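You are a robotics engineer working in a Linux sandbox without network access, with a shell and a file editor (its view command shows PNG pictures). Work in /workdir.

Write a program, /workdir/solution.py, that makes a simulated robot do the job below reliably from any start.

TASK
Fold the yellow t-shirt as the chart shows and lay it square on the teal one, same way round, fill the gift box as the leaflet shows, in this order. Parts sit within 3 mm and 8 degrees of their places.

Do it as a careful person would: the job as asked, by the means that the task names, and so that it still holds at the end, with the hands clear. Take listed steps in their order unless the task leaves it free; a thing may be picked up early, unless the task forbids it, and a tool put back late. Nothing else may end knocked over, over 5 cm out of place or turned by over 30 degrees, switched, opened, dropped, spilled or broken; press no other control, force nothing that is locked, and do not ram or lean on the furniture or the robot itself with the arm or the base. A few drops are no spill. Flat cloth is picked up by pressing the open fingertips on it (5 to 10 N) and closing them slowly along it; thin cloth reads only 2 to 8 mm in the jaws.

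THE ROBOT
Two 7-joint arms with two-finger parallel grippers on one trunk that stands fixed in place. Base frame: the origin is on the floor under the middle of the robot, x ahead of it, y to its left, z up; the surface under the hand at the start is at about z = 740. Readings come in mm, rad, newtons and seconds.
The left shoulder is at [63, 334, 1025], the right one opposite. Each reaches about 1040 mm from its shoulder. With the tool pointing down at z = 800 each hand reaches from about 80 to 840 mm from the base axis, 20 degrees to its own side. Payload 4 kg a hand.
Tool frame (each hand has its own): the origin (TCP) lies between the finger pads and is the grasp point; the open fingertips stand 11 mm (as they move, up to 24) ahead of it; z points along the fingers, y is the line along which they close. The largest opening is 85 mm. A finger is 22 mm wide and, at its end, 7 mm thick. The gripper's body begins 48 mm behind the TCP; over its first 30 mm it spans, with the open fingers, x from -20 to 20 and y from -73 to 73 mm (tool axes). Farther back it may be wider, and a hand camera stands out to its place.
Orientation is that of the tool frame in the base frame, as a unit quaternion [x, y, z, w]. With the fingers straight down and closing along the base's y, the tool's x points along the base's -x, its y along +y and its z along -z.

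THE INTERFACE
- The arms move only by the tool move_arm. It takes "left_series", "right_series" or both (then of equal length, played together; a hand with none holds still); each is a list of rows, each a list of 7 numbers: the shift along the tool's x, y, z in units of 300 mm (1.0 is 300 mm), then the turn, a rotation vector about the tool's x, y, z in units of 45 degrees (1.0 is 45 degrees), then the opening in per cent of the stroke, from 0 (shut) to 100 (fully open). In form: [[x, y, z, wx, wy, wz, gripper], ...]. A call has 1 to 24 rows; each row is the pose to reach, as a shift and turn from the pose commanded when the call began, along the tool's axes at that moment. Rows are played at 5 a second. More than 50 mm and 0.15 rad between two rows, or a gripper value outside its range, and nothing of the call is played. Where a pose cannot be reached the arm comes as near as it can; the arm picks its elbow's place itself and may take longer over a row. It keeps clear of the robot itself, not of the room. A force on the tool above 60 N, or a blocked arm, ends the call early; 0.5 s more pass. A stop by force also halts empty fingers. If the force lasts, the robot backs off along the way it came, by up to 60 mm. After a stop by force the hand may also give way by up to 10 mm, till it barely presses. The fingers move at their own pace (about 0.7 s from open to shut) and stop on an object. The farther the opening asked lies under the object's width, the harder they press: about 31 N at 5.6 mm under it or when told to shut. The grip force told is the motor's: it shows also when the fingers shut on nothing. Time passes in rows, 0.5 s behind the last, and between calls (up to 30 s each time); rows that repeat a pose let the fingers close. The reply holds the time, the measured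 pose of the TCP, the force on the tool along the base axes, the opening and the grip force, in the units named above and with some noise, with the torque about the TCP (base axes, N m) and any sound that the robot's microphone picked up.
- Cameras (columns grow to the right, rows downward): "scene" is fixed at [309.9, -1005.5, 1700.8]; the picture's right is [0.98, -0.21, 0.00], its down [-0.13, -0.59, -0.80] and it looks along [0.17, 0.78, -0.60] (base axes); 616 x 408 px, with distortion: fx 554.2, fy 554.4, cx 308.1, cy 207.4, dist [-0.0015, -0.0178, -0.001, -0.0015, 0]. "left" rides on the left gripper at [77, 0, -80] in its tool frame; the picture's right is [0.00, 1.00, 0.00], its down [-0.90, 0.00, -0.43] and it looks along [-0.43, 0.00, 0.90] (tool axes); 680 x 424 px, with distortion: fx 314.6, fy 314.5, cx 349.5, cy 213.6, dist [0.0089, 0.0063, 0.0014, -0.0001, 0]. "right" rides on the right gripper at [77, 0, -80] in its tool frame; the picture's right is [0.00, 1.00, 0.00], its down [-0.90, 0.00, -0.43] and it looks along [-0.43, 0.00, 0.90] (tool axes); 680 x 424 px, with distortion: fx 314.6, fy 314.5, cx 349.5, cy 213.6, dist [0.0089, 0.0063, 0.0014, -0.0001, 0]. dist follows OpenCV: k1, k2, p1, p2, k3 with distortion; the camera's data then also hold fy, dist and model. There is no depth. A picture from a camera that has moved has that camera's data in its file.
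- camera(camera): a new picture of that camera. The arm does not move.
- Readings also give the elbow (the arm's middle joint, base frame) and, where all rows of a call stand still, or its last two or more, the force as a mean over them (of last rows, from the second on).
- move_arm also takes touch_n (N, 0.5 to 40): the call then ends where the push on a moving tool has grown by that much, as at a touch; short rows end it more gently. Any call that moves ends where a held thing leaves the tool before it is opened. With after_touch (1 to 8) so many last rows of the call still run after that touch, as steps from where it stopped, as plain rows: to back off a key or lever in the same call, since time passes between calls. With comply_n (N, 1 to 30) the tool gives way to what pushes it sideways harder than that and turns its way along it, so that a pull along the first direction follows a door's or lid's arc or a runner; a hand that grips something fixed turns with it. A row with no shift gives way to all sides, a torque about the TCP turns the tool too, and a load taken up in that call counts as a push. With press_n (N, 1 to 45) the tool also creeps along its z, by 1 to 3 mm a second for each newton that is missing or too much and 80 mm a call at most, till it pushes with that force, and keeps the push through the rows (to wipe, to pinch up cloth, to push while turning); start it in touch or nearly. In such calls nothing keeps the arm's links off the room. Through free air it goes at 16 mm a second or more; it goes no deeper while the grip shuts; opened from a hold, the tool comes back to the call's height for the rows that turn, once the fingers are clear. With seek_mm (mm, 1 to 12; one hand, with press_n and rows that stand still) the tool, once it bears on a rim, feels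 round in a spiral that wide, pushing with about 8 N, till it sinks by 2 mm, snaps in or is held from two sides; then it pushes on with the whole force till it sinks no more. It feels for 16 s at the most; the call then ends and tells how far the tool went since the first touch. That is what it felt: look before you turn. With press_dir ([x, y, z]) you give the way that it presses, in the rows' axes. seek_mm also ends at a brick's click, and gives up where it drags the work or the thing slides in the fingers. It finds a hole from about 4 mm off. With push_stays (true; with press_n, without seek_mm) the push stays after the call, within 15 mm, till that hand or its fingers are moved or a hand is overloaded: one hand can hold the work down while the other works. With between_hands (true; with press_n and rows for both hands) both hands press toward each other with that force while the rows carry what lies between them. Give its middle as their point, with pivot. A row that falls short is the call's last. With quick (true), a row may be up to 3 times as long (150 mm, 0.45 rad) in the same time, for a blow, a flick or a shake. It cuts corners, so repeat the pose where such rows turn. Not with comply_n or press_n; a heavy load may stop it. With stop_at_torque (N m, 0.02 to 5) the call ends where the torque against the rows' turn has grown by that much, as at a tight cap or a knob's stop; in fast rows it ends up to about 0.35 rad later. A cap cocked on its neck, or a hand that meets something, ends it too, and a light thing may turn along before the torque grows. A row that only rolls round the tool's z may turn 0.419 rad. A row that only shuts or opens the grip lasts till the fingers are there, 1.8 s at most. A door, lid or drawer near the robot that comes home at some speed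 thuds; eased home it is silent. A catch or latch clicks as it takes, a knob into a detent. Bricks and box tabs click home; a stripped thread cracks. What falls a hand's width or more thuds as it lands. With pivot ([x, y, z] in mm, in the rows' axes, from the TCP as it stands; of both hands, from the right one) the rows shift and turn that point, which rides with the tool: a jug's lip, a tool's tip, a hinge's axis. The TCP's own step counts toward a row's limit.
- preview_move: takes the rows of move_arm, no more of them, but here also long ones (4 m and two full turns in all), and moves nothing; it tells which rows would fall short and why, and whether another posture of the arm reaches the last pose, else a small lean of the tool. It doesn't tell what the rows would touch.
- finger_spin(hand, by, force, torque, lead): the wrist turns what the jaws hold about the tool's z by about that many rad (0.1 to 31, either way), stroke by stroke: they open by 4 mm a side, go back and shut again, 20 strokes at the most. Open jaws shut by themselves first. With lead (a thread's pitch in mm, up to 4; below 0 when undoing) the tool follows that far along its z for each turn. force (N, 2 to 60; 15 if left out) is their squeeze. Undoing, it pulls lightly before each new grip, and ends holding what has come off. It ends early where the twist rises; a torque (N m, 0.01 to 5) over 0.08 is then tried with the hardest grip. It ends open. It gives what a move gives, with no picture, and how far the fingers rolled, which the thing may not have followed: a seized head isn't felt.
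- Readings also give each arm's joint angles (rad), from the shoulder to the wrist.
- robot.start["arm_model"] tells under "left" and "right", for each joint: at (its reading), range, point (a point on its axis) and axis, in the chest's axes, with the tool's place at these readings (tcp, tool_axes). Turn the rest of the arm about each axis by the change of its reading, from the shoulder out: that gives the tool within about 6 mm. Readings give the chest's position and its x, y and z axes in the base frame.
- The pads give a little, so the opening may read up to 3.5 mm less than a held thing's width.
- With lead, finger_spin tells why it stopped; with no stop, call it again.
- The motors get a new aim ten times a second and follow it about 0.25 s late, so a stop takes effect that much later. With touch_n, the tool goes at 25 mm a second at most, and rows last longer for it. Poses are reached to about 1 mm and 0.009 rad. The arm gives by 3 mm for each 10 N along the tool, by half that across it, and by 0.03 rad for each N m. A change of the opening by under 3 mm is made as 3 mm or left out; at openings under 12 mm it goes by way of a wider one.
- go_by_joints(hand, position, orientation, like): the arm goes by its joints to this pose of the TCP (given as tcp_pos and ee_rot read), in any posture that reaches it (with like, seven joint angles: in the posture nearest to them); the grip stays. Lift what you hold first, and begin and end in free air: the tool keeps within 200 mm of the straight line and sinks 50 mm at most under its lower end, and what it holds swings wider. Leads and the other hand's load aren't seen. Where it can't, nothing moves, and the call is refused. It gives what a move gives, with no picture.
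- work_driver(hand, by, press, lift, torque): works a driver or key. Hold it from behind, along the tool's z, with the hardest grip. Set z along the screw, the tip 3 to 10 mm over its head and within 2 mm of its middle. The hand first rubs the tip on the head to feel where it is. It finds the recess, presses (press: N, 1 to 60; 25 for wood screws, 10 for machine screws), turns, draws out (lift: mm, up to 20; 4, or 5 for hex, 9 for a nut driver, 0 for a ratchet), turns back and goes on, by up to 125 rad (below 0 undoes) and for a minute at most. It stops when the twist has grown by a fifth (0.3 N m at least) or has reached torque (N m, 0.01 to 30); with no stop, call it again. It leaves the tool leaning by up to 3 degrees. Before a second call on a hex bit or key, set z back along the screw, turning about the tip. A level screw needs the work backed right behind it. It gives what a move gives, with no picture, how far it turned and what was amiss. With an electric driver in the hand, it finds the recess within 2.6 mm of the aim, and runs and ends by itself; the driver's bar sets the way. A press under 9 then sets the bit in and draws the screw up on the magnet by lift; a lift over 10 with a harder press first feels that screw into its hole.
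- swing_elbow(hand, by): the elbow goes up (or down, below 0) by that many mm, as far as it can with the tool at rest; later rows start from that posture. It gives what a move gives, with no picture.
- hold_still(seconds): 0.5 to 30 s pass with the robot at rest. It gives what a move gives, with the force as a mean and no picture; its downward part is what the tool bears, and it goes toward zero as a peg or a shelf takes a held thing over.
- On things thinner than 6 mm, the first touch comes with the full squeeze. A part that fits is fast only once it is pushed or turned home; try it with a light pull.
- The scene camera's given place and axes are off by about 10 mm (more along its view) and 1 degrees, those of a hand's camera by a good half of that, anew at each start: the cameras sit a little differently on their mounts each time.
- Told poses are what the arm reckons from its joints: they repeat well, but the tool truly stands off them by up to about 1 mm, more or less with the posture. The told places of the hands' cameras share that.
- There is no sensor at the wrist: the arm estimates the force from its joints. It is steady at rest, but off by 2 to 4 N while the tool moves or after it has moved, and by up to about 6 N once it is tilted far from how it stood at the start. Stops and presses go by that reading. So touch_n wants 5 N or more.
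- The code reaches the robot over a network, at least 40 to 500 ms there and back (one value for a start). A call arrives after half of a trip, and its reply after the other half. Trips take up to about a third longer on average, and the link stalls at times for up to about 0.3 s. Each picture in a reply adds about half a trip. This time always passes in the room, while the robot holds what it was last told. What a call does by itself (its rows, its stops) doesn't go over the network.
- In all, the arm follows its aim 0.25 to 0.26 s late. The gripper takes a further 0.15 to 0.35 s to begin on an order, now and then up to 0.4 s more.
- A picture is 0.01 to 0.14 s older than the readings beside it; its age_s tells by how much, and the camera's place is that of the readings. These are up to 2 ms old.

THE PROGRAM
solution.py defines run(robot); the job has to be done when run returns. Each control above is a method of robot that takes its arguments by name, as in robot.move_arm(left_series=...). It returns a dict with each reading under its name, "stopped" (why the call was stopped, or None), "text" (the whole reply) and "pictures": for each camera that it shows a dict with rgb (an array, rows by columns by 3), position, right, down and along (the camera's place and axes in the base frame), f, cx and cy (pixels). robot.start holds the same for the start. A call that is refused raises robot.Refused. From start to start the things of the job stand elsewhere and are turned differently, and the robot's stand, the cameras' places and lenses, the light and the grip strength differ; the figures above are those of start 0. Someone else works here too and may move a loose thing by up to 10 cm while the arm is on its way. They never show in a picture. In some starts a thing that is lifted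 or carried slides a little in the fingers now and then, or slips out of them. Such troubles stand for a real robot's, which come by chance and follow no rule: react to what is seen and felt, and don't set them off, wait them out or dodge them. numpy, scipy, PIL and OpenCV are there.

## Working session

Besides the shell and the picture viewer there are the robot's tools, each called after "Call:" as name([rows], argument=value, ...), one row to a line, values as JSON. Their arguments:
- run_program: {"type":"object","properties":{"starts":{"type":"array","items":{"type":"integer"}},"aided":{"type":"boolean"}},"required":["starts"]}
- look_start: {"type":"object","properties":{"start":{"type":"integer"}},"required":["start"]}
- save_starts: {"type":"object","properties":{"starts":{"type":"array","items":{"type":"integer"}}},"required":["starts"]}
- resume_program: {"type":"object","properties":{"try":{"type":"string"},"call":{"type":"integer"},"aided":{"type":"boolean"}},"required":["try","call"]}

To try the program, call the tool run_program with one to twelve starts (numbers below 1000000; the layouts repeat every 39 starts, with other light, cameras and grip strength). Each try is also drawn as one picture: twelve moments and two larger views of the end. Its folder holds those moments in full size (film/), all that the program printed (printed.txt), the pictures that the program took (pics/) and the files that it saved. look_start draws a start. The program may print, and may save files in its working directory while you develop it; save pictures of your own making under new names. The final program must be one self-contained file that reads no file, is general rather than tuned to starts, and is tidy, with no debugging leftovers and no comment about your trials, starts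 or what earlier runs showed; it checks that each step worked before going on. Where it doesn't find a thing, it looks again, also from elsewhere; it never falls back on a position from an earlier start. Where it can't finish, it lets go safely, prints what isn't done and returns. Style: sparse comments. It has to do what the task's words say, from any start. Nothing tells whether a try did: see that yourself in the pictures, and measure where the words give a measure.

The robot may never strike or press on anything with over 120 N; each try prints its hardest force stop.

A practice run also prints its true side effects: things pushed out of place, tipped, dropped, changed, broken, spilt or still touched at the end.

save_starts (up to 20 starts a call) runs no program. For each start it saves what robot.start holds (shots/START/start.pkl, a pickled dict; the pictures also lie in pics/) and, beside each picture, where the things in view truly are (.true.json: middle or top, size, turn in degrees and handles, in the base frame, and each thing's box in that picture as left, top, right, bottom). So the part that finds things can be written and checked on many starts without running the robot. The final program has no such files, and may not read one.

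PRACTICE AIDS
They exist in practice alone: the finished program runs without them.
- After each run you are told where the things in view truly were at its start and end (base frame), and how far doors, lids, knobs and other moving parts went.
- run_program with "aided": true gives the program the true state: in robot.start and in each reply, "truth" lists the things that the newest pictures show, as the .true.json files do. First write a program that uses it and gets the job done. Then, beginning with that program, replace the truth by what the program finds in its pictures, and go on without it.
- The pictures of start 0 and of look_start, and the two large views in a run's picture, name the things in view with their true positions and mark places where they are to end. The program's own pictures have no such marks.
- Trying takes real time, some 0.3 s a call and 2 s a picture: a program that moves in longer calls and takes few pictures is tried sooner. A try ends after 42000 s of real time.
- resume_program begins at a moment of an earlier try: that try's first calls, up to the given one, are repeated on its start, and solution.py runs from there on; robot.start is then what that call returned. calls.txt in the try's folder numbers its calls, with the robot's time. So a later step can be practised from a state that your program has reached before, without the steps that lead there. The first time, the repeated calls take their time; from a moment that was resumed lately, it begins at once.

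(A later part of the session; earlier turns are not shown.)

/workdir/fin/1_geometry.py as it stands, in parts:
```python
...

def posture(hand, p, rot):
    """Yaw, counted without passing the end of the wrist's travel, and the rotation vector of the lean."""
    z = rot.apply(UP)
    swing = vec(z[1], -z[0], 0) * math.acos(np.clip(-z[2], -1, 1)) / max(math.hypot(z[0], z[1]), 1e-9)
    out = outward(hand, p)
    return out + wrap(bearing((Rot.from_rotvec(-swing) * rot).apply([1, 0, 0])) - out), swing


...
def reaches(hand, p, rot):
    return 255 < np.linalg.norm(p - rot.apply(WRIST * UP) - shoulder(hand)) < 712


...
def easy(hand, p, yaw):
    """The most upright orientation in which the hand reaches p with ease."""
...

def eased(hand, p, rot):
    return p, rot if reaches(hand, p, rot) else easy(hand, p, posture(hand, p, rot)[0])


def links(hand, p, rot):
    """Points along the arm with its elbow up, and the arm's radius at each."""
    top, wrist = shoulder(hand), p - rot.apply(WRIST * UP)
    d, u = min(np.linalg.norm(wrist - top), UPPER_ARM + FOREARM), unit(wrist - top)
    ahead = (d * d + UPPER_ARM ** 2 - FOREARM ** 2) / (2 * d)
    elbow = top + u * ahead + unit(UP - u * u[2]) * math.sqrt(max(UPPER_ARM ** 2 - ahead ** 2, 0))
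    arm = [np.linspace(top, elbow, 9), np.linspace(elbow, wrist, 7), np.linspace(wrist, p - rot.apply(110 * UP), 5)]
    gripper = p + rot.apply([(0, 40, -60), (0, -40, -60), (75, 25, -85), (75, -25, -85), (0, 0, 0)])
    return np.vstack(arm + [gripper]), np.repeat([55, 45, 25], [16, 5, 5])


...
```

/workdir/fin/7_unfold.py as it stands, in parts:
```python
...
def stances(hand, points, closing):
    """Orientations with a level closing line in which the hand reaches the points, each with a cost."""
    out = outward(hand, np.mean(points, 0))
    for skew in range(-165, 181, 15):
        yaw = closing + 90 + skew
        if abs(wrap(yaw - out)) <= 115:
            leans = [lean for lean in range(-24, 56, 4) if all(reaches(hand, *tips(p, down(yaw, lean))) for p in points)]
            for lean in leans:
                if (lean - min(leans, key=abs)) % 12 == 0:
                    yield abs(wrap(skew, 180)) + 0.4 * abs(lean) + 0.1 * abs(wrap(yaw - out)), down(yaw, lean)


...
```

```bash
cd /workdir; cat fin/5_bench.py; cat tools/mock.py tools/t12.py; cat tools/final.py; cat mk.sh
```

```text
# The table

GRID = np.stack(np.meshgrid(np.arange(150, 950, 5.0), np.arange(-800, 850, 5.0), TABLE, indexing="ij"), -1)[:, :, 0]
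LOOKOUTS = ((560, 0), (520, -130), (560, 150), (460, 0))
NEAR, TRAVEL = TABLE + 140, TABLE + 175


def park(hand):
    return vec(380, 540 * SIDE[hand], 1040), down(20 * SIDE[hand])


def radius(hand, p):
    return np.linalg.norm((p - shoulder(hand))[..., :2], axis=-1)


class Bench:
    """What has been seen of the table: its edges, the box, the loose parts and the room between them."""

    def __init__(self, arms):
        self.arms, self.box, self.parts, self.middle = arms, None, {}, 0.0
        pictures = {hand: [arms.robot.start["pictures"][hand]] for hand in HANDS}
        for x, go in ((500, arms.home), (560, arms.move)):
            for hand, goal in self.lookouts(x, 0).items():
                go(hand, *goal[:2])
                pictures[hand].append(arms.picture(hand))
        for hand, taken in pictures.items():
            arms.optics[hand] = mount_error(taken), colour_cast(View(taken[-1]))
        self.survey([])

    def lookouts(self, x, aside):
        return {hand: (*gaze(vec(x, k * max(k * y, 70), 1380), vec(640, y, TABLE)), 100)
                for hand, k in SIDE.items() for y in [self.middle + aside + 165 * k]}

    def support(self, p):
        """The height on which a loose part would rest at p, or None where none can be."""
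        s, t = self.box.local(p)
        if abs(s) < BOX_SIZE[0] / 2 and abs(t) < BOX_SIZE[1] / 2:
            return FOAM if t < -50 else TEAL_TOP + 18
        return TABLE if p[0] > self.front and s < 200 and t > -520 and p[1] < self.end else None

    def survey(self, wanted, first=0):
        """Looks from above, and again from elsewhere till the box and the wanted parts are found."""
        self.arms.rise(TRAVEL)
        self.parts, box = {}, None
        for x, aside in np.roll(LOOKOUTS, -first, 0):
            self.arms.travel(self.lookouts(x, aside))
            views = [self.arms.look(hand) for hand in HANDS]
            if not box:
                box = next(filter(None, map(find_box, views[::-1])), None)
                if not box:
                    continue
                self.box = box
                self.map(views)
            for part in wanted:
                pose, quality = max((find_part(view, part, self.support) for view in views), key=lambda found: found[1])
                if quality > 0.42:
                    self.parts.setdefault(part.name, pose)
            if len(self.parts) == len(wanted):
                break
        if not box:
            raise Fault("the box was not found")
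        self.middle = box.origin[1] + 50

    def map(self, views):
        bare = np.max([view.sample(view.table() * view.clear(), GRID) for view in views], 0) > 0.5
        bare = blobs(morph(bare, cv2.MORPH_OPEN, 5), 0)[0]
        self.front = np.percentile(GRID[bare.argmax(0)[bare.any(0)], 0, 0], 15)
        self.end = np.percentile(GRID[0, -1 - bare[:, ::-1].argmax(1)[bare.any(1)], 1], 70)
        self.room = 5 * cv2.distanceTransform(np.pad(bare, 1).astype(np.uint8), cv2.DIST_L2, 5)[1:-1, 1:-1]
        self.line = float(np.clip(250, self.box.origin[1] + BOX_SIZE[1] / 2 + 205, self.end - 250))

    def clearance(self, points, part):
        """How far the points are from the box's front and from the parts other than this one."""
        things = [self.box.point(-BOX_SIZE[0] / 2, np.linspace(-0.5, 0.5, 35) * BOX_SIZE[1], 0)]
        things += [pose.p + pose.rot.apply(np.vstack(other.solids) * scale) for other in PARTS for scale in (1, 0.5)
                   for name, pose in self.parts.items() if name == other.name != part.name]
        return cKDTree(np.vstack(things)[:, :2]).query(points[..., :2])[0]

    def free_spot(self, hand, part, needed, limit=np.inf):
        """A place with this much room, right of the limit if may be, that this hand and the right one reach."""
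        room = np.minimum(self.room + max(needed - 110, 0), self.clearance(GRID, part))
        cost = 6 * np.maximum(needed - room, 0) + 2 * np.maximum(GRID[..., 1] - limit, 0) + 0.1 * np.abs(radius("right", GRID) - 450)
        cost += 1e4 * ((np.abs(radius(hand, GRID) - 480) > 200) | (np.abs(radius("right", GRID) - 480) > 200) | (np.minimum(room, self.room) < 40))
        if cost.min() >= 1e4:
            raise Fault("there is no free place for the " + part.name)
        return GRID.reshape(-1, 3)[cost.argmin()]


# Handling the parts

def grip_height(part, lean):
    """The TCP's height over the foot of a part that it holds. The fingertips come forward as the jaws close."""
    ahead = 24 - 13 * (part.size[1] / 85) ** 2.7
    return part.hold + ahead * math.cos(math.radians(lean)) + 11 * math.sin(math.radians(lean))


def least_lean(hand, p, yaw):
    return next((lean for lean in range(0, 40, 3) if all(reaches(hand, at(p, z), down(yaw, lean)) for z in (TABLE + 45, NEAR))), 0)


def grip_yaw(bench, hand, part, pose):
    out = outward(hand, pose.p)
    if not (standing(pose) and part.round):
        return out + wrap(bearing(pose.rot.apply(vec(1, 0, 0) if standing(pose) else UP)) - out, 180)

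    def freedom(yaw):
        fingers = pose.p + np.outer([-35, -15, 15, 35] + np.repeat([-0.5, 0.5], 2) * part.size[1], heading(yaw + 90))
        return min(bench.clearance(fingers, part).min(), 35) - 0.02 * abs(yaw - out)

    return max(out + np.arange(-90, 91, 15), key=freedom)


def hover(arms, hand, p, rot, z, opening=None):
    """Goes over p at the height z, or as high as the arm reaches there."""
    z = next((h for h in np.arange(z, TABLE + 105, -5) if reaches(hand, at(p, h), rot)), z)
    arms.move(hand, at(p, z), rot, opening, wait=1)


def lower(arms, hand, p, step, force=7):
    """True if the hand met something on its way to p."""
    return arms.move(hand, p, step=step, touch_n=force)


def inspect(bench, hand, part, lean=0):
    """Looks at the part from straight above. Returns its pose and the lean in which the hand reaches it."""
    arms, pose = bench.arms, bench.parts[part.name]
    for _ in range(4):
        yaw, expected = grip_yaw(bench, hand, part, pose), pose.p
        lean = max(lean, least_lean(hand, expected, yaw))
        hover(arms, hand, expected, down(yaw, lean), NEAR + (bench.support(expected) or TABLE) - TABLE, 100)
        pose, quality = find_part(arms.look(hand), part, lambda p: bench.support(p) if np.linalg.norm(p - expected) < 170 else None)
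        if quality < 0.5:
            break
        bench.parts[part.name] = pose
        if np.linalg.norm(pose.p - expected) < 12:
            return pose, lean
    raise Fault("the %s is not where it was seen" % part.name)


def holding(arms, hand, width):
    return -4 < arms.width(hand) - width < 3 and arms.state[hand + "_grasp_force"] > 3


def grasp(arms, hand, p, rot, part, width):
    """Comes down to p with the jaws round the part, shuts them and lifts. False if the part is not in them."""
    arms.move(hand, p + UP * (part.size[2] - part.hold + 22), rot, (width + 24) / 0.85)
    if not lower(arms, hand, p, 5):
        arms.grip([hand], (width - part.squeeze) / 0.85)
    held = holding(arms, hand, width)
    if not held:
        arms.grip([hand], (width + 24) / 0.85)
    hover(arms, hand, arms.pose[hand].p, rot, TRAVEL)
    return held


def let_go(arms, hand, part, by):
    arms.grip([hand], (arms.width(hand) + by) / 0.85)
    p, rot = arms.pose[hand]
    arms.move(hand, p - rot.apply(UP) * (part.size[2] - part.hold + 12), step=15)
    hover(arms, hand, arms.pose[hand].p, rot, NEAR)


def put(arms, hand, part, p, rot):
    """Carries the part over p, lowers the TCP to p and lets go."""
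    hover(arms, hand, p, rot, TRAVEL)
    arms.move(hand, p + 22 * UP, step=30)
    lower(arms, hand, p + 0.3 * UP, 3)
    let_go(arms, hand, part, 18)


def stand_up(bench, hand, part):
    """Lays a fallen part in a free place, crosswise to the arm, and tips it upright there."""
    arms, pose = bench.arms, bench.parts[part.name]
    foot = bearing(-pose.rot.apply(UP))
    width = part.size[0] if part.round else np.abs(pose.rot.inv().apply(heading(foot + 90))) @ part.size
    height = max(abs(pose.rot.apply(part.size)[2]) / 2 + 12, 27)
    yaw, spot = grip_yaw(bench, hand, part, pose), bench.free_spot(hand, part, 170)
    if not grasp(arms, hand, at(pose.p, bench.support(pose.p) + height), down(yaw), part, width):
        return
    across = outward(hand, spot) - 90 * SIDE[hand]
    put(arms, hand, part, at(spot, TABLE + height), down(outward(hand, spot) + wrap(across + yaw - foot - outward(hand, spot))))
    bench.parts[part.name] = Pose(at(spot, pose.p[2]), turned(across - foot) * pose.rot)
    pose = inspect(bench, hand, part)[0]
    if standing(pose):
        return
    foot = across + wrap(bearing(pose.rot.apply(UP)) - across, 180)
    above = min(part.hold + 20, part.size[2] + 2)
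    p = at(pose.p + heading(foot) * (part.size[2] / 2 - above), max(pose.p[2] + 10, TABLE + 25))
    hover(arms, hand, p, down(foot, 55), NEAR)
    if grasp(arms, hand, p, down(foot, 55), part, width):
        put(arms, hand, part, at(pose.p, TABLE + above), down(foot, -35))
        bench.parts[part.name] = Pose(at(pose.p, TABLE + part.size[2] / 2), turned(foot))


def take(bench, hand, part, lean=0):
    """Grips the part upright and lifts it. Returns the lean of the grip."""
    bench.arms.travel({other: park(other) for other in HANDS if other != hand})
    for _ in range(4):
        pose, lean = inspect(bench, hand, part, lean)
        if not standing(pose):
            stand_up(bench, hand, part)
            continue
        p = pose.p + UP * (grip_height(part, lean) - part.size[2] / 2)
        if grasp(bench.arms, hand, p, down(grip_yaw(bench, hand, part, pose), lean), part, part.size[1]):
            return lean
    raise Fault("the %s could not be gripped" % part.name)


def set_aside(bench, hand, part, lean):
    spot = bench.free_spot(hand, part, 55 + max(part.size[:2]) / 2, bench.line - 330)
    put(bench.arms, hand, part, spot + grip_height(part, lean) * UP, down((outward(hand, spot) + outward("right", spot)) / 2, lean))


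def clear_table(bench):
    """Moves the loose parts out of the room that the shirt needs."""
    faults = 0
    for _ in range(14):
        bench.survey(PARTS, faults)
        edges = {part.name: bench.parts[part.name].p[1] + max(part.size[:2]) / 2 for part in PARTS if part.name in bench.parts}
        part = max(PARTS, key=lambda part: edges.get(part.name, -np.inf))
        if edges.get(part.name, -np.inf) < bench.line - 285:
            return
        hand = "right" if radius("right", bench.parts[part.name].p) < 680 else "left"
        try:
            set_aside(bench, hand, part, take(bench, hand, part))
        except Fault as fault:
            faults += 1
            print("While clearing the table:", fault)
            bench.arms.unload()
    raise Fault("the table could not be cleared")


def sight_box(bench, part, empty, lean):
    """Measures the box from beside the pocket and from over it, with the part in the right hand."""
    arms, seen = bench.arms, False
    for aside, z in (((-50, -70), TRAVEL), ((0, 0), RIM + 40 + grip_height(part, lean))):
        p = bench.box.point(*np.add(part.pocket, aside), 0)
        hover(arms, "right", p, down(bench.box.yaw + part.yaw, lean), TRAVEL)
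        hover(arms, "right", p, down(bench.box.yaw + part.yaw, lean), z)
        box, agreeing = fit_box(arms.look("right"), bench.box, empty)
        if agreeing > 55:
            bench.box, seen = box, True
    return seen


def seat(bench, part, lean):
    """Lets the part down into its pocket, feeling for it if need be. True if it is in."""
    arms, hand = bench.arms, "right"
    home = bench.box.point(*part.pocket, FLOOR + 0.5 + grip_height(part, lean))
    arms.move(hand, home + 34 * UP, down(bench.box.yaw + part.yaw, lean), step=15, wait=1)
    for force in (7, 11, 11):
        if not lower(arms, hand, home, 2.5, force) or arms.pose[hand].p[2] < home[2] + 6:
            break
    if not holding(arms, hand, part.size[1]):
        arms.grip([hand], (part.size[1] + 8) / 0.85)
        lower(arms, hand, home, 2.5)
        arms.grip([hand], (part.size[1] - part.squeeze) / 0.85)
    elif arms.pose[hand].p[2] > home[2] + 10:
        p, rot = arms.pose[hand]
        arms.play({hand: [(p, rot, arms.opening[hand])] * 3}, press_n=8, seek_mm=6, press_dir=rot.inv().apply(-UP).tolist())
    return arms.pose[hand].p[2] < home[2] + 11 and holding(arms, hand, part.size[1])


def insert(bench, part, empty):
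    arms, hand = bench.arms, "right"
    if part.name not in bench.parts:
        raise Fault("the %s was not found" % part.name)
    if radius(hand, bench.parts[part.name].p) > 700:
        set_aside(bench, "left", part, take(bench, "left", part))
        return False
    lean = take(bench, hand, part, least_lean(hand, bench.box.point(*part.pocket, 0), bench.box.yaw + part.yaw))
    if not (sight_box(bench, part, empty, lean) and seat(bench, part, lean)):
        hover(arms, hand, *arms.pose[hand], TRAVEL)
        if holding(arms, hand, part.size[1]):
            set_aside(bench, hand, part, lean)
        raise Fault("the %s did not go into its pocket" % part.name)
    let_go(arms, hand, part, 8)
    return part.colour is None or seated(arms.look(hand), bench.box, part)


def fill_box(bench, remaining):
    """Puts the parts in their pockets in the leaflet's order, and takes them off the list as they go in."""
    for part in list(remaining):
        for attempt in range(6):
            try:
                bench.survey(remaining, attempt)
                if insert(bench, part, remaining):
                    remaining.remove(part)
                    break
            except Fault as fault:
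                print("While filling the box:", fault)
                bench.arms.unload()
        else:
            return
exec(open('/workdir/tools/cap.py').read().split("import os\nif __name__")[0])
class Mock:
    class Refused(Exception): pass
    def __init__(s):
        s.start=pickle.load(open('/workdir/shots/0/start.pkl','rb')); s.st=dict(s.start); s.pic=None; s.quiet=False
    def rows(s,k):
        out={}
        for h in HANDS:
            if h+'_series' in k:
                p,r=s.arms.pose[h]; out[h]=[(p+r.apply(np.array(x[:3])*300), r*Rot.from_rotvec(np.array(x[3:6])*math.pi/4)) for x in k[h+'_series']]
                assert len(out[h])<=24
        return out
    def preview_move(s,**k):
        ok=all(240<np.linalg.norm(p-r.apply(WRIST*UP)-shoulder(h))<733 for h,path in s.rows(k).items() for p,r in path)
        return {'text':'every row is in reach' if ok else 'no'}
    def move_arm(s,**k):
        R=s.rows(k); name='<'.join(f.name for f in __import__('traceback').extract_stack()[::-1] if f.name not in('move_arm','play','go','move','shift','<module>'))
        for h,path in R.items():
            last=s.arms.pose[h]
            for p,r in path:
                if np.linalg.norm(p-last[0])>50 or (last[1].inv()*r).magnitude()>0.15: print('  LONG ROW',name,h,np.linalg.norm(p-last[0]),(last[1].inv()*r).magnitude())
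                d=np.linalg.norm(p-r.apply(WRIST*UP)-shoulder(h))
                if not 250<d<728: print('  REACH',name,h,p,round(d))
                last=(p,r)
            s.st[h+'_tcp_pos']=last[0]; s.st[h+'_ee_rot']=last[1].as_quat(); s.st[h+'_gripper_width']=3; s.st[h+'_grasp_force']=30; s.st[h+'_joint angles']=[0]*7
        n=len(next(iter(R.values())))
        g=min(gap(*[R[h][i] if h in R else s.arms.pose[h] for h in HANDS]) for i in range(n))
        if g<30: print('  GAP',name,round(g))
        if not s.quiet: print(name,n,[(h[0],R[h][-1][0].round().tolist(),round(posture(h,*R[h][-1])[0]),round(math.degrees(np.linalg.norm(posture(h,*R[h][-1])[1])))) for h in R],'gap',round(g))
        s.st.update(stopped=None,text=''); return dict(s.st)
    def camera(s,camera): return {'pictures':{camera:s.pic}}
def world(bx,by,quiet=False):
    m=Mock(); m.quiet=quiet; arms=Arms(m); m.arms=arms
    b=Bench.__new__(Bench); b.arms=arms; b.box=Frame((bx,by),0); b.front=bx-470; b.end=by+730; b.line=float(np.clip(250,by+371,b.end-250))
    arms.pose={h:Pose(*b_[:2]) for h,b_ in {'left':gaze(vec(560,b.line,1370),vec(600,b.line,740)),'right':(vec(b.front+220,b.line-400,1040),down(40))}.items()}
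    return m,arms,b
def moved(pic,by):
    p=dict(pic); p['position']=np.array(p['position'])+by; return p
def raw(run,n):
    p=pickle.load(open(f'/workdir/runs/{run}/cap/{n:03d}.pkl','rb'))[2]; p['rgb']=cv2.imdecode(p['rgb'],1); return p
exec(open('/workdir/tools/mock.py').read())
for bx,by,quiet in ((720,-230,False),(670,-380,True),(670,-30,True),(770,-80,True),(720,-30,True),(770,-280,True)):
    print('=====',bx,by)
    m,arms,b=world(bx,by,quiet); place=vec(b.front+280,b.line,740)
    def see(pic,at0,**k):
        m.pic=moved(pic,at(place-at0,0)); return overlook(b,place,**k)
    try:
        m.quiet=True
        o=see(raw('023_start16',35),vec(570,333,0),z=1080); _,p,inw=o.cuffs()[0]
        hang_by_cuff(arms,p,inw)
        for a in VIEWS: arms.move('right',*side_view(a))
        arms.move('right',vec(590,280,1135),down(90,80))
        lay_by_cuffs(b)
        body=see(raw('023_start16',64),vec(490,289,0)).body(); lay_by_hem(b,body)
        body=see(raw('024_start3',97),vec(558,242,0)).body()
        for k in (1,-1):
            fold_side(b,body,k); see(raw('024_start3',97),vec(558,242,0))
        o=see(raw('024_start3',139),vec(558,242,0)); fold_hem(b,Outline(o.view,place,-1))
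        o=see(raw('026_start12',148),vec(485,95,0)); m.quiet=quiet
        turn_over(b,Outline(o.view,body.origin,body.yaw),Frame((bx-3,by+55),0))
    except Fault as f: print('FAULT',f, [x.name for x in __import__('traceback').extract_tb(f.__traceback__)])
exec(open('/workdir/tools/cap.py').read().split("import os\nif __name__")[0])
def final(run,key='final_looks'):
    vs=caps(run,key); top=[v for v in vs if v.hand=='right'][-1]; side=[v for v in vs if v.hand=='left'][-1:]
    c=np.array(top.truth['folded teal t-shirt']['centre'] if 'folded teal t-shirt' in top.truth else np.array(top.truth['gift box']['centre'])+(-3,55,0))
    o=Outline(top,c,0,780)
    print(run,'L',[round(o.side(1,s,6)) for s in (-85,-40,0,40,70)],'R',[round(o.side(-1,s,6)) for s in (-85,-40,0,40,70)],'near',[round(o.end(-1,t,8)) for t in (60,0,-60)],'far',[round(o.end(1,t,8)) for t in (70,0,-70)],'box',o.edge.min(0),o.edge.max(0))
    S,T=np.mgrid[150:-150:-1.0,130:-130:-1.0]
    im=top.sample(top.rgb,o.point(S,T,780)).copy(); cv2.rectangle(im,(130-94,150-114),(130+94,150+114),(0,0,255),1)
    return np.vstack([im]+[cv2.resize(v.rgb[60:290,210:510],(260,200),interpolation=cv2.INTER_AREA) for v in side])
ims=[];lab=[]
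for run in sorted(glob.glob('/workdir/runs/%s_*'%sys.argv[1])):
    try: ims.append(final(os.path.basename(run))); lab.append(run.split('_')[-1])
    except Exception as e: print(run,repr(e))
show(ims,min(4,len(ims)),lab,1.3)
#!/bin/bash
cd /workdir; cat $(ls fin/[0-8]*.py) src/devlog.py "$@" > solution.py; python3 -c "import solution"; python3 -m pyflakes solution.py 2>/dev/null
```

```bash
cd /workdir; cat fin/2_vision.py fin/3_things.py; ls runs | tail -30; nproc; uptime
```

```text
# Pictures

YELLOW, TEAL, RED = (-76, 13), (183, 15), (-12, 16)  # hue and its tolerance
TABLE_TINT = vec(-0.13, -0.13)


def ramp(x, zero, one):
    return np.clip((x - zero) / (one - zero), 0, 1).astype(np.float32)


def blobs(mask, least):
    """Masks of the connected patches of at least this many pixels, the largest first."""
    _, labels, stats, _ = cv2.connectedComponentsWithStats(mask.astype(np.uint8))
    areas = stats[1:, cv2.CC_STAT_AREA]
    return [labels == k + 1 for k in np.argsort(-areas) if areas[k] >= least]


def morph(mask, operation, size):
    return cv2.morphologyEx(mask.astype(np.uint8), operation, cv2.getStructuringElement(cv2.MORPH_ELLIPSE, (size, size)))


class View:
    """A picture with its camera. mount corrects the camera's told place, cast its colours."""

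    def __init__(self, picture, mount=np.zeros(6), cast=np.zeros(2)):
        self.rgb = np.ascontiguousarray(picture["rgb"])
        self.told_eye = np.array(picture["position"], float)
        self.told_axes = np.array([picture["right"], picture["down"], picture["along"]], float)
        self.correct(mount)
        self.K = np.array([[picture["f"], 0, picture["cx"]], [0, picture.get("fy", picture["f"]), picture["cy"]], [0, 0, 1.0]])
        self.dist = np.array(picture.get("dist", np.zeros(5)), float)
        self.grey = cv2.cvtColor(self.rgb, cv2.COLOR_RGB2GRAY).astype(np.float32)
        light = np.log(cv2.GaussianBlur(self.rgb.astype(np.float32), (0, 0), 0.8) + 4)
        self.tint = (light[..., ::2] - light[..., 1:2] - cast).astype(np.float32)

    def correct(self, mount):
        self.eye = self.told_eye + mount[3:] @ self.told_axes
        self.axes = Rot.from_rotvec(mount[:3]).as_matrix().T @ self.told_axes
        return self

    def project(self, points):
        c = (np.asarray(points, float) - self.eye) @ self.axes.T
        z = np.where(c[..., 2] > 1, c[..., 2], np.nan)
        x, y = c[..., 0] / z, c[..., 1] / z
        r2 = np.where(x * x + y * y < 3.5, x * x + y * y, np.nan)
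        k1, k2, p1, p2, k3 = self.dist
        gain = 1 + r2 * (k1 + r2 * (k2 + r2 * k3))
        u = x * gain + 2 * p1 * x * y + p2 * (r2 + 2 * x * x)
        v = y * gain + p1 * (r2 + 2 * y * y) + 2 * p2 * x * y
        return np.nan_to_num(np.stack([u, v], -1) * self.K.diagonal()[:2] + self.K[:2, 2], nan=-1e4)

    def rays(self, pixels):
        flat = cv2.undistortPoints(np.asarray(pixels, float).reshape(-1, 1, 2), self.K, self.dist).reshape(-1, 2)
        return np.c_[flat, np.ones(len(flat))] @ self.axes

    def on_plane(self, pixels, z):
        d = self.rays(pixels)
        return self.eye + d * ((z - self.eye[2]) / d[:, 2])[:, None]

    def sample(self, image, points):
        """The image's values at a grid of points in space; 0 outside the picture."""
        uv = self.project(points).astype(np.float32)
        return cv2.remap(image, uv[..., 0], uv[..., 1], cv2.INTER_LINEAR)

    def colour(self, hue, tolerance):
        """How well each pixel matches a strong colour, from 0 to 1."""
        strength, angle = cv2.cartToPolar(self.tint[..., 0].copy(), self.tint[..., 1].copy(), angleInDegrees=True)
        return ramp(strength, 0.3, 0.5) * ramp(np.abs(wrap(angle - hue)), tolerance + 3, tolerance - 3)

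    def neutral(self):
        tint = cv2.GaussianBlur(self.tint, (0, 0), 0.8)
        return ramp(tint.sum(2), -0.19, -0.09) * ramp(np.linalg.norm(tint, axis=2), 0.26, 0.18)

    def table(self):
        return ramp(np.linalg.norm(cv2.GaussianBlur(self.tint, (0, 0), 1.2) - TABLE_TINT, axis=2), 0.14, 0.08)

    def clear(self):
        """1 where the open fingers leave the view free."""
        mask = np.ones(self.grey.shape, np.float32)
        for k in (1, -1):
            shape = vec((100, 35), (175, 35), (360, 190), (360, 230), (125, 230), (100, 100)) * (k, 1) + self.K[:2, 2]
            cv2.fillPoly(mask, [shape.astype(np.int32)], 0)
        return mask


def colour_cast(view):
    """The camera's colour cast, from a picture that mostly shows the table."""
    tints = view.tint[20:280:2, 120:560:2].reshape(-1, 2)
    middle = vec(-0.15, -0.16)
    for reach in (0.15, 0.08, 0.05):
        middle = np.median(tints[np.argsort(np.linalg.norm(tints - middle, axis=1))[:int(reach * 4 * len(tints))]], 0)
    return middle - TABLE_TINT


def edge_near(image, spots, across, reach):
    """Where the image rises most steeply along each direction within reach of its spot, and by how much a pixel."""
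    steps = np.arange(-reach - 0.5, reach + 0.51, 0.1)
    where = spots[:, None] + across[:, None] * steps[:, None]
    profile = map_coordinates(image, [where[..., 1], where[..., 0]], order=3, mode="nearest")
    rise = profile[:, 10:] - profile[:, :-10]
    return spots + across * steps[5:-5][rise.argmax(1)][:, None], rise.max(1)


def edge_normals(spots, along, bright):
    across = (along - spots)[:, ::-1] * (1, -1)
    return across * (np.sign(np.sum(across * (bright - spots), 1)) / (np.linalg.norm(across, axis=1) + 1e-9))[:, None]


def mount_error(pictures):
    """How a hand's camera sits off its told mount, from the edges of the open finger pads in its pictures."""
    view, grey = View(pictures[0]), np.mean([View(picture).grey for picture in pictures], 0)
    view.told_eye, view.told_axes = CAMERA_AT, CAMERA_AXES
    edges = (((6, 42.5, 11), (-5, 42.5, 11), (0, 0, 1), 10), ((-11.1, 42.5, 4), (-11.1, 42.5, -20), (-1, 0, 0), 14),
             ((11, 48.9, -4), (11, 48.9, -24), (0, -1, 0), 12), ((11, 44.8, -26.5), (11, 48, -26.5), (0, 0, 1), 6))
    spots, along, bright = np.array([np.array([p, p + unit(np.subtract(b, a)), p + n]) * (1, k, 1) for k in (1, -1)
                                     for a, b, n, count in edges for p in np.linspace(a, b, count)]).transpose(1, 0, 2)

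    def seen(mount, points=spots):
        return view.correct(mount).project(points)

    mount = np.zeros(6)
    across = edge_normals(seen(mount), seen(mount, along), seen(mount, bright))
    gy, gx = np.gradient(cv2.GaussianBlur(np.log(grey + 20), (0, 0), 2))
    steps = np.arange(-12, 12.1, 0.75)
    shifts = np.array(list(itertools.product(steps, steps, 2 * steps)))
    c = (spots - CAMERA_AT) @ CAMERA_AXES.T - shifts[:, None]
    u, v = (np.rint(c[..., i] / c[..., 2] * view.K[i, i] + view.K[i, 2]).astype(int).clip(0, grey.shape[1 - i] - 1) for i in (0, 1))
    mount[3:] = shifts[np.minimum(gx[v, u] * across[:, 0] + gy[v, u] * across[:, 1], 0.1).sum(1).argmax()]
    sharp, spread = cv2.GaussianBlur(grey, (0, 0), 0.8), vec(0.007, 0.007, 0.007, 4, 4, 8)
    for reach in (4, 2.5, 2):
        hits, rise = edge_near(sharp, seen(mount), across, reach)
        mount = least_squares(lambda m: np.r_[np.sum((seen(m) - hits) * across, 1) * (rise > 2), 0.15 * m / spread],
                              mount, loss="cauchy", f_scale=0.3, x_scale=spread).x
    return mount


# The box and its parts

def block(x, y, z, radius=0.0):
    corners = np.array(list(itertools.product((-1, 1), repeat=3)), float)
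    if not radius:
        return corners * vec(x, y, z) / 2
    ball = np.array([unit(v) for v in itertools.product((0, 1), repeat=3) if any(v)]) * radius
    return (corners[:, None] * (vec(x, y, z) / 2 - radius + ball)).reshape(-1, 3)


def drum(diameter, low, high):
    return np.array([heading(a) * diameter / 2 + z * UP for z in (low, high) for a in range(0, 360, 15)])


# In a part's own frame the jaws close along y. pocket and yaw are in the box's frame; hold is the fingertips' height.
Part = namedtuple("Part", "name colour size solids label round pocket yaw hold squeeze")
PARTS = (
    Part("glasses case", (122, 14), (125, 50, 38), [block(124, 49, 38, 13)], [], False, (57.7, -106.6), 0, 22, 6),
    Part("strap tin", None, (40, 40, 34), [drum(40, 5, 17)], [], True, (-39.9, -80.8), 0, 21.5, 6),
    Part("mist bottle", (59, 22), (28, 28, 86), [drum(27.5, -43, -13), drum(27.5, 11, 17), drum(19, 17, 43)],
         [drum(27.5, -13, 11)], True, (-39.9, -137.5), 0, 40, 5),
    Part("wipes box", (214, 15), (24, 42, 60), [block(24, 42, 60)], [], False, (-97.6, -131.5), 0, 36, 2.2),
    Part("sun stick", (-46, 19), (22, 22, 62), [drum(22, -31, -2), drum(22, 23, 31)], [drum(22, -2, 23)], True, (-97.6, -75.9), 90, 38, 5),
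)
BOX_SIZE, FLOOR, FOAM, RIM, TEAL_TOP = (262, 332), TABLE + 4, TABLE + 23.2, TABLE + 28, TABLE + 25


def standing(pose):
    return pose.rot.apply(UP)[2] > 0.9


def part_mask(view, part):
    return view.colour(*part.colour) if part.colour else view.neutral()


def silhouette(view, part, pose):
    """The part's colour as it would cover the picture: a window of the picture and the cover in it."""
    solids = [(pose.p + pose.rot.apply(solid), shade) for group, shade in ((part.solids, 255), (part.label, 0)) for solid in group]
    solids.sort(key=lambda entry: -np.linalg.norm(entry[0].mean(0) - view.eye))
    hulls = [cv2.convexHull(view.project(solid).astype(np.float32))[:, 0] for solid, _ in solids]
    size = np.array(view.grey.shape[::-1])
    low = np.clip(np.vstack(hulls).min(0) - 8, 0, size - 1).astype(int)
    high = np.clip(np.vstack(hulls).max(0) + 9, low + 1, size).astype(int)
    cover = np.zeros((high - low)[::-1], np.uint8)
    for hull, (_, shade) in zip(hulls, solids):
        inset = hull - 0.6 * np.sign(hull - hull.mean(0))
        cv2.fillConvexPoly(cover, np.rint((inset - low) * 16).astype(np.int32), shade, cv2.LINE_AA, 4)
    return np.s_[low[1]:high[1], low[0]:high[0]], cover / np.float32(255)


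def match(view, mask, part, pose):
    """How well the part in this pose explains the mask, from 0 to 1."""
    window, cover = silhouette(view, part, pose)
    shared = float(np.sum(cover * mask[window]))
    return shared / (cover.sum() + mask[window].sum() - shared + 1e-6)


def fit_part(view, mask, part, place, start, steps):
    """The pose place(x) in which the part covers the mask best, and how well."""
    def misfit(x):
        window, cover = silhouette(view, part, place(x))
        return -float(np.sum(cover * (mask[window] - 0.3)))

    simplex = np.vstack([start, start + np.diag(steps)])
    pose = place(minimize(misfit, start, method="Nelder-Mead", options={"initial_simplex": simplex, "xatol": 0.05, "fatol": 0.5}).x)
    return pose, match(view, mask, part, pose)


def rests(part):
    """The ways in which the part can lie, upright first, each with the part's shape as it shows then."""
    yield Rot.identity(), part
    if part.size[0] < 2 * part.size[2]:
        yield Rot.from_euler("y", 90, degrees=True), part if part.colour else part._replace(solids=[drum(37, -17, 17)])
    if part.size[0] < part.size[1]:
        yield Rot.from_euler("x", 90, degrees=True), part


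def label_up(view, part, pose):
    """The lying part's pose, turned end for end if its white label shows in the lower half."""
    axis, top = pose.rot.apply(UP), pose.p + UP * abs(pose.rot.apply(part.size)[2]) / 2
    band = np.multiply.outer(np.linspace(3, 11, 9), axis)[:, None] + np.multiply.outer(np.linspace(-7, 7, 15), np.cross(UP, axis))
    upper, lower = (np.percentile(view.sample(view.rgb.min(2), top + k * band), 85) for k in (1, -1))
    return Pose(pose.p, turned(180) * pose.rot) if lower > 1.1 * upper and not part.label else pose


def find_part(view, part, support):
    """The part's pose and the quality of the match. support gives the height of what is under a place, or None."""
    mask, best = part_mask(view, part) * view.clear(), (None, 0)
    joined = morph(mask > 0.5, cv2.MORPH_CLOSE, 2 * int((5500 if part.label else 600) / (view.eye[2] - TABLE)) + 3)
    for blob in blobs(joined, 25):
        rows, columns = np.nonzero(blob)
        floor = support(view.on_plane([columns.mean(), rows.mean()], TABLE + part.size[2] / 2)[0])
        if floor is None:
            continue
        for k, (rest, shape) in enumerate(rests(part)):
            z = floor + abs(rest.apply(part.size)[2]) / 2
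            middle = view.on_plane([columns.mean(), rows.mean()], z)[0, :2]

            def place(x):
                return Pose(at(x, z), turned(x[2]) * rest if len(x) > 2 else rest)

            if 0.3 < len(rows) / (silhouette(view, shape, place(middle))[1].sum() + 1) < 4:
                starts = [middle] if part.round and k == 0 else [np.r_[middle, yaw] for yaw in range(0, 360 if part.label else 180, 60)]
                for start in starts:
                    pose, quality = fit_part(view, mask, shape, place, start, (4, 4, 20)[:len(start)])
                    best = max(best, (pose, quality * (0.93 if k else 1)), key=lambda found: found[1])
    return (label_up(view, part, best[0]), best[1]) if best[0] and not standing(best[0]) else best


def seated(view, box, part):
    """Whether the part shows down in its pocket rather than on the foam."""
    def matching(foot):
        middle = foot + part.size[2] / 2
        shape = part._replace(solids=[np.maximum(solid, (-np.inf, -np.inf, FOAM - middle)) for solid in part.solids])
        return match(view, part_mask(view, part), shape, Pose(box.point(*part.pocket, middle), turned(box.yaw)))

    return matching(FLOOR) > max(matching(FOAM), 0.35)


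def find_box(view):
    """The box's frame from its red walls: the foam is on its right, the teal shirt on its left."""
    reds, teals = blobs(morph(view.colour(*RED) > 0.5, cv2.MORPH_CLOSE, 3), 300), blobs(view.colour(*TEAL) > 0.5, 1000)
    for red in reds[:4] if teals else []:
        corner = view.on_plane(np.argwhere(red)[:, ::-1], RIM)[:, :2].astype(np.float32)
        middle, size, angle = cv2.minAreaRect(corner)
        teal = view.on_plane(np.argwhere(teals[0]).mean(0)[::-1], TEAL_TOP)[0]
        if np.abs(np.sort(size) - BOX_SIZE).max() < 20:
            across = angle + (90 if size[0] > size[1] else 0)
            guess = bearing(teal[:2] - middle) - 90
            return Frame(middle, guess + wrap(across - guess, 180))
    return None


def rim(middle, size, z, round_, brighter):
    """Points round a rim in the box's frame, each with a second one along the rim and a third on its brighter side."""
    x, y = np.array(size[:2]) / 2 + 0.55
    if round_:
        spots = [(heading(a) * x, a) for a in range(0, 360, 12)]
    else:
        spots = [(heading(a) * out + heading(a + 90) * u, a)
                 for a, out, half in ((0, x, y), (90, y, x), (180, x, y), (270, y, x)) for u in np.arange(4 - half, half - 3, 5)]
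    return np.array([(p, p + heading(a + 90), p + brighter * heading(a)) for p, a in spots]) + at(middle, z)


def fit_box(view, box, empty):
    """The box's frame from the edges of the foam and its empty pockets, and how many of their points agree with it."""
    rims = [rim(part.pocket, part.size, FOAM - 2, part.round, 1) for part in empty] + [rim((0, -106.6), (251.5, 108.4), FOAM, False, -1)]
    rims = np.concatenate(rims)
    rims = rims[view.sample(view.clear(), box.point(*rims[:, 0].T)[None])[0] > 0.9].transpose(1, 0, 2)
    if rims.shape[1] < 30:
        return box, 0
    pivot = rims[0].mean(0) * (1, 1, 0)
    image = cv2.GaussianBlur(np.log(view.grey + 10), (0, 0), 0.7)

    def frame(x):
        yaw = box.yaw + x[2]
        return Frame(box.point(*pivot) + at(x, 0) - turned(yaw).apply(pivot), yaw)

    def seen(x, k=0):
        return view.project(frame(x).point(*rims[k].T))

    x = np.zeros(3)
    across = edge_normals(seen(x), seen(x, 1), seen(x, 2))
    gy, gx = np.gradient(cv2.GaussianBlur(image, (0, 0), 1.3))

    def contrast(x):
        u, v = np.rint(seen(x)).astype(int).clip(0, np.array(image.shape[::-1]) - 1).T
        return np.minimum(gx[v, u] * across[:, 0] + gy[v, u] * across[:, 1], 0.04).sum()

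    x = max((vec(dx, dy, 0) for dx in np.arange(-9, 9.1, 1.5) for dy in np.arange(-9, 9.1, 1.5)), key=contrast)
    for reach in (4, 2.5, 2):
        hits, rise = edge_near(image, seen(x), across, reach)

        def misses(x):
            return np.sum((seen(x) - hits) * across, 1) * (rise > 0.025)

        x = least_squares(lambda x: np.r_[misses(x), 0.3 * x[2]], x, loss="cauchy", f_scale=0.7).x
    return frame(x), int(np.sum((rise > 0.025) & (np.abs(misses(x)) < 0.8)))
021_start15
021_start2
021_start23
021_start3
021_start4
021_start5
021_start6
022_start15
022_start7
022_start8
022_start9
023_start15
023_start16
023_start3
023_start5
024_start12
024_start15
024_start3
024_start5
025_start12
025_start15
026_start12
026_start15
026_start3
026_start5
027_start12
027_start15
027_start3
027_start5
028_start3
2
 00:34:00 up 13:51,  0 users,  load average: 0.08, 0.06, 0.01
```

```bash
cd /workdir; python3 tools/t12.py 2>&1 | tail -50
```

```text
===== 720 -230
pinch<turn_over 12 [('l', [530.0, 324.0, 819.0], 89, 14), ('r', [529.0, 174.0, 819.0], 89, 14)] gap 56
pinch<turn_over 3 [('l', [530.0, 324.0, 774.0], 89, 14), ('r', [529.0, 174.0, 774.0], 89, 14)] gap 56
pinch<turn_over 4 [('l', [515.0, 324.0, 774.0], 89, 14), ('r', [514.0, 175.0, 774.0], 89, 14)] gap 56
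pinch<turn_over 1 [('l', [515.0, 324.0, 780.0], 89, 14), ('r', [514.0, 175.0, 780.0], 89, 14)] gap 56
carry<bring<turn_over 4 [('l', [465.0, 325.0, 910.0], 89, 14), ('r', [464.0, 176.0, 910.0], 89, 14)] gap 56
carry<bring<turn_over 6 [('l', [425.0, 326.0, 1096.0], 89, 14), ('r', [424.0, 176.0, 1096.0], 89, 14)] gap 56
carry<bring<turn_over 12 [('l', [696.0, -100.0, 1079.0], 87, 28), ('r', [697.0, -250.0, 1080.0], 93, 27)] gap 56
carry<bring<turn_over 6 [('l', [810.0, -100.0, 1011.0], 85, 40), ('r', [812.0, -250.0, 1012.0], 95, 40)] gap 56
carry<bring<turn_over 6 [('l', [723.0, -100.0, 918.0], 88, 20), ('r', [725.0, -250.0, 918.0], 92, 20)] gap 56
carry<bring<turn_over 6 [('l', [632.0, -100.0, 821.0], 90, 14), ('r', [634.0, -250.0, 821.0], 90, 14)] gap 56
grip<leave<turn_over 1 [('l', [632.0, -100.0, 821.0], 90, 14), ('r', [634.0, -250.0, 821.0], 90, 14)] gap 56
leave<turn_over 3 [('l', [587.0, -100.0, 821.0], 90, 14), ('r', [589.0, -250.0, 821.0], 90, 14)] gap 56
rise<leave<turn_over 2 [('l', [587.0, -100.0, 891.0], 90, 14), ('r', [589.0, -250.0, 891.0], 90, 14)] gap 56
===== 670 -380
  GAP leave<fold_hem 2
  GAP rise<leave<fold_hem 2
  GAP travel<overlook<see 29
===== 670 -30
===== 770 -80
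===== 720 -30
FAULT the shirt cannot be reached where it lies ['<module>', 'fold_side', 'choose']
===== 770 -280
```

```bash
cd /workdir; sed -e 's/for bx,by,quiet in .*/for bx,by,quiet in ((670,-380,False),(720,-30,False)):/' -e 's/^        m.quiet=True/        m.quiet=True/' -e 's/^        body=see(raw(.024_start3.,97),vec(558,242,0)).body()/&; m.quiet=quiet/' tools/t12.py > tools/t13.py; python3 tools/t13.py 2>&1 | grep -v turn_over | cut -c1-170
```

```text
===== 670 -380
pinch<fold_side 15 [('l', [678.0, 251.0, 812.0], -1, 0), ('r', [376.0, 321.0, 812.0], 44, 44)] gap 56
pinch<fold_side 3 [('l', [678.0, 251.0, 766.0], -1, 0), ('r', [376.0, 321.0, 767.0], 44, 44)] gap 62
pinch<fold_side 4 [('l', [678.0, 236.0, 766.0], -1, 0), ('r', [383.0, 314.0, 767.0], 44, 44)] gap 74
pinch<fold_side 1 [('l', [678.0, 236.0, 772.0], -1, 0), ('r', [383.0, 314.0, 773.0], 44, 44)] gap 77
follow<fold_side 14 [('l', [676.0, 138.0, 792.0], -1, 0), ('r', [379.0, 120.0, 793.0], 44, 44)] gap 74
grip<leave<fold_side 1 [('l', [676.0, 138.0, 792.0], -1, 0), ('r', [379.0, 120.0, 793.0], 44, 44)] gap 205
leave<fold_side 3 [('l', [675.0, 98.0, 784.0], -1, 0), ('r', [379.0, 80.0, 785.0], 44, 44)] gap 209
rise<leave<fold_side 2 [('l', [675.0, 98.0, 855.0], -1, 0), ('r', [379.0, 80.0, 855.0], 44, 44)] gap 188
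travel<overlook<see 12 [('l', [411.0, 100.0, 1270.0], 0, 17), ('r', [420.0, -300.0, 1040.0], 40, 0)] gap 137
pinch<fold_side 13 [('l', [680.0, -45.0, 812.0], -1, 4), ('r', [388.0, -90.0, 812.0], -1, 0)] gap 76
pinch<fold_side 3 [('l', [680.0, -45.0, 767.0], -1, 4), ('r', [388.0, -90.0, 766.0], -1, 0)] gap 77
pinch<fold_side 4 [('l', [680.0, -30.0, 767.0], -1, 4), ('r', [388.0, -75.0, 766.0], -1, 0)] gap 79
pinch<fold_side 1 [('l', [680.0, -30.0, 773.0], -1, 4), ('r', [388.0, -75.0, 772.0], -1, 0)] gap 78
follow<fold_side 14 [('l', [682.0, 66.0, 793.0], -1, 4), ('r', [391.0, 68.0, 792.0], -1, 38)] gap 74
grip<leave<fold_side 1 [('l', [682.0, 66.0, 793.0], -1, 4), ('r', [391.0, 68.0, 792.0], -1, 38)] gap 144
leave<fold_side 3 [('l', [683.0, 106.0, 785.0], -1, 4), ('r', [391.0, 108.0, 784.0], -1, 38)] gap 144
rise<leave<fold_side 2 [('l', [683.0, 106.0, 855.0], -1, 4), ('r', [391.0, 108.0, 855.0], -1, 38)] gap 144
travel<overlook<see 13 [('l', [411.0, 100.0, 1270.0], 0, 17), ('r', [420.0, -300.0, 1040.0], 40, 0)] gap 103
travel<overlook<see 2 [('l', [411.0, 100.0, 1270.0], 0, 17), ('r', [420.0, -300.0, 1040.0], 40, 0)] gap 282
pinch<fold_hem 13 [('l', [685.0, 173.0, 812.0], 89, 24), ('r', [689.0, 30.0, 810.0], 44, 4)] gap 56
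pinch<fold_hem 3 [('l', [685.0, 173.0, 767.0], 89, 24), ('r', [689.0, 30.0, 765.0], 44, 4)] gap 56
pinch<fold_hem 4 [('l', [670.0, 173.0, 767.0], 89, 24), ('r', [679.0, 41.0, 765.0], 44, 4)] gap 46
pinch<fold_hem 1 [('l', [670.0, 173.0, 773.0], 89, 24), ('r', [679.0, 41.0, 771.0], 44, 4)] gap 46
follow<fold_hem 16 [('l', [294.0, 176.0, 816.0], 89, 12), ('r', [297.0, 50.0, 816.0], 44, 12)] gap 36
grip<leave<fold_hem 1 [('l', [294.0, 176.0, 816.0], 89, 12), ('r', [297.0, 50.0, 816.0], 44, 12)] gap 36
  GAP leave<fold_hem 2
leave<fold_hem 3 [('l', [249.0, 177.0, 810.0], 89, 8), ('r', [252.0, 51.0, 810.0], 44, 12)] gap 2
  GAP rise<leave<fold_hem 2
rise<leave<fold_hem 2 [('l', [249.0, 177.0, 880.0], 89, 8), ('r', [252.0, 51.0, 880.0], 44, 12)] gap 2
  GAP travel<overlook<see 29
travel<overlook<see 13 [('l', [411.0, 100.0, 1270.0], 0, 17), ('r', [420.0, -300.0, 1040.0], 40, 0)] gap 29
===== 720 -30
FAULT the shirt cannot be reached where it lies ['<module>', 'fold_side', 'choose']
```

```bash
cd /workdir; python3 - <<'E'
import re
s=open('fin/1_geometry.py').read()
old=s[s.index("def eased("):s.index("def links(")]
new='''def eased(hand, p, rot):
    """The pose, pitched forward or back as little as brings it within reach."""
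    for pitch in sorted(range(-30, 62, 2), key=abs):
        if reaches(hand, p, pitched(rot, pitch)):
            return p, pitched(rot, pitch)
    return p, easy(hand, p, posture(hand, p, rot)[0])


'''
s=s.replace(old,new)
s=s.replace('''def posture(hand''','''def pitched(rot, angle):
    return Rot.from_euler("y", -angle, degrees=True) * rot


def posture(hand''')
open('fin/1_geometry.py','w').write(s)
s=open('fin/6_shirt.py').read()
E
sed -i 's/range(-24, 56, 4)/range(-24, 65, 4)/' fin/7_unfold.py; sed -i 's/BOX_SIZE\[1\] \/ 2 + 205/BOX_SIZE[1] \/ 2 + 197/' fin/5_bench.py; sed -i 's/by+371/by+363/' tools/mock.py; python3 tools/t13.py 2>&1 | grep -v turn_over | cut -c1-170 | tail -42; grep -h choose runs/027_start15/log.txt
```

```text
leave<fold_side 3 [('l', [683.0, 106.0, 785.0], -1, 4), ('r', [391.0, 108.0, 784.0], -1, 38)] gap 144
rise<leave<fold_side 2 [('l', [683.0, 106.0, 855.0], -1, 4), ('r', [391.0, 108.0, 855.0], -1, 38)] gap 144
travel<overlook<see 13 [('l', [411.0, 100.0, 1270.0], 0, 17), ('r', [420.0, -300.0, 1040.0], 40, 0)] gap 103
travel<overlook<see 2 [('l', [411.0, 100.0, 1270.0], 0, 17), ('r', [420.0, -300.0, 1040.0], 40, 0)] gap 282
pinch<fold_hem 13 [('l', [685.0, 173.0, 812.0], 89, 24), ('r', [689.0, 30.0, 810.0], 44, 4)] gap 56
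pinch<fold_hem 3 [('l', [685.0, 173.0, 767.0], 89, 24), ('r', [689.0, 30.0, 765.0], 44, 4)] gap 56
pinch<fold_hem 4 [('l', [670.0, 173.0, 767.0], 89, 24), ('r', [679.0, 41.0, 765.0], 44, 4)] gap 46
pinch<fold_hem 1 [('l', [670.0, 173.0, 773.0], 89, 24), ('r', [679.0, 41.0, 771.0], 44, 4)] gap 46
follow<fold_hem 16 [('l', [294.0, 176.0, 816.0], 89, 12), ('r', [297.0, 50.0, 816.0], 44, 12)] gap 36
grip<leave<fold_hem 1 [('l', [294.0, 176.0, 816.0], 89, 12), ('r', [297.0, 50.0, 816.0], 44, 12)] gap 36
leave<fold_hem 3 [('l', [249.0, 177.0, 810.0], 90, 14), ('r', [252.0, 51.0, 810.0], 44, 12)] gap 32
rise<leave<fold_hem 2 [('l', [249.0, 177.0, 880.0], 90, 14), ('r', [252.0, 51.0, 880.0], 44, 12)] gap 32
travel<overlook<see 13 [('l', [411.0, 100.0, 1270.0], 0, 17), ('r', [420.0, -300.0, 1040.0], 40, 0)] gap 55
===== 720 -30
pinch<fold_side 15 [('l', [734.0, 483.0, 813.0], -1, 12), ('r', [425.0, 549.0, 810.0], 59, 56)] gap 51
pinch<fold_side 3 [('l', [734.0, 483.0, 768.0], -1, 12), ('r', [425.0, 549.0, 765.0], 59, 56)] gap 58
pinch<fold_side 4 [('l', [734.0, 468.0, 768.0], -1, 12), ('r', [432.0, 545.0, 765.0], 59, 56)] gap 74
pinch<fold_side 1 [('l', [734.0, 468.0, 774.0], -1, 12), ('r', [432.0, 545.0, 771.0], 59, 56)] gap 75
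follow<fold_side 14 [('l', [732.0, 370.0, 794.0], -1, 12), ('r', [428.0, 351.0, 791.0], 59, 56)] gap 61
grip<leave<fold_side 1 [('l', [732.0, 370.0, 794.0], -1, 12), ('r', [428.0, 351.0, 791.0], 59, 56)] gap 161
leave<fold_side 3 [('l', [731.0, 330.0, 786.0], -1, 12), ('r', [427.0, 311.0, 783.0], 59, 56)] gap 169
rise<leave<fold_side 2 [('l', [731.0, 330.0, 856.0], -1, 12), ('r', [427.0, 311.0, 856.0], 59, 56)] gap 172
travel<overlook<see 12 [('l', [461.0, 333.0, 1270.0], 0, 17), ('r', [470.0, -67.0, 1040.0], 40, 0)] gap 144
pinch<fold_side 13 [('l', [732.0, 188.0, 813.0], -1, 12), ('r', [441.0, 143.0, 814.0], -1, 16)] gap 53
pinch<fold_side 3 [('l', [732.0, 188.0, 768.0], -1, 12), ('r', [441.0, 143.0, 769.0], -1, 16)] gap 58
pinch<fold_side 4 [('l', [733.0, 203.0, 768.0], -1, 12), ('r', [442.0, 158.0, 769.0], -1, 16)] gap 63
pinch<fold_side 1 [('l', [733.0, 203.0, 774.0], -1, 12), ('r', [442.0, 158.0, 775.0], -1, 16)] gap 60
follow<fold_side 14 [('l', [734.0, 299.0, 794.0], -1, 12), ('r', [441.0, 301.0, 792.0], -1, 38)] gap 48
grip<leave<fold_side 1 [('l', [734.0, 299.0, 794.0], -1, 12), ('r', [441.0, 301.0, 792.0], -1, 38)] gap 131
leave<fold_side 3 [('l', [735.0, 339.0, 786.0], -1, 12), ('r', [441.0, 341.0, 784.0], -1, 38)] gap 131
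rise<leave<fold_side 2 [('l', [735.0, 339.0, 856.0], -1, 12), ('r', [441.0, 341.0, 856.0], -1, 38)] gap 131
travel<overlook<see 13 [('l', [461.0, 333.0, 1270.0], 0, 17), ('r', [470.0, -67.0, 1040.0], 40, 0)] gap 100
travel<overlook<see 2 [('l', [461.0, 333.0, 1270.0], 0, 17), ('r', [470.0, -67.0, 1040.0], 40, 0)] gap 282
pinch<fold_hem 13 [('l', [735.0, 406.0, 810.0], 89, 0), ('r', [729.0, 253.0, 810.0], 44, 48)] gap 78
pinch<fold_hem 3 [('l', [735.0, 406.0, 764.0], 89, 0), ('r', [729.0, 253.0, 765.0], 44, 48)] gap 78
pinch<fold_hem 4 [('l', [720.0, 407.0, 764.0], 89, 0), ('r', [719.0, 264.0, 765.0], 44, 48)] gap 67
pinch<fold_hem 1 [('l', [720.0, 407.0, 770.0], 89, 0), ('r', [719.0, 264.0, 771.0], 44, 48)] gap 67
follow<fold_hem 16 [('l', [344.0, 409.0, 816.0], 89, 12), ('r', [347.0, 283.0, 816.0], 44, 12)] gap 36
grip<leave<fold_hem 1 [('l', [344.0, 409.0, 816.0], 89, 12), ('r', [347.0, 283.0, 816.0], 44, 12)] gap 36
leave<fold_hem 3 [('l', [299.0, 410.0, 810.0], 89, 12), ('r', [302.0, 284.0, 810.0], 44, 12)] gap 36
rise<leave<fold_hem 2 [('l', [299.0, 410.0, 880.0], 89, 12), ('r', [302.0, 284.0, 880.0], 44, 12)] gap 36
travel<overlook<see 13 [('l', [461.0, 333.0, 1270.0], 0, 17), ('r', [470.0, -67.0, 1040.0], 40, 0)] gap 54
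    choose ('left', 7, -43, 0)
    choose ('left', 7, -53, 0) ('right', 12, 67, 24)
    choose ('left', 0, 3, 0) ('right', 81, 63, 52)
    choose ('left', 1, 3, 0) ('right', 6, 3, 0)
    choose ('left', 15, 108, 12) ('right', 64, 33, 44)
    choose ('left', 18, 93, 24) ('right', 4, 93, 0)
```

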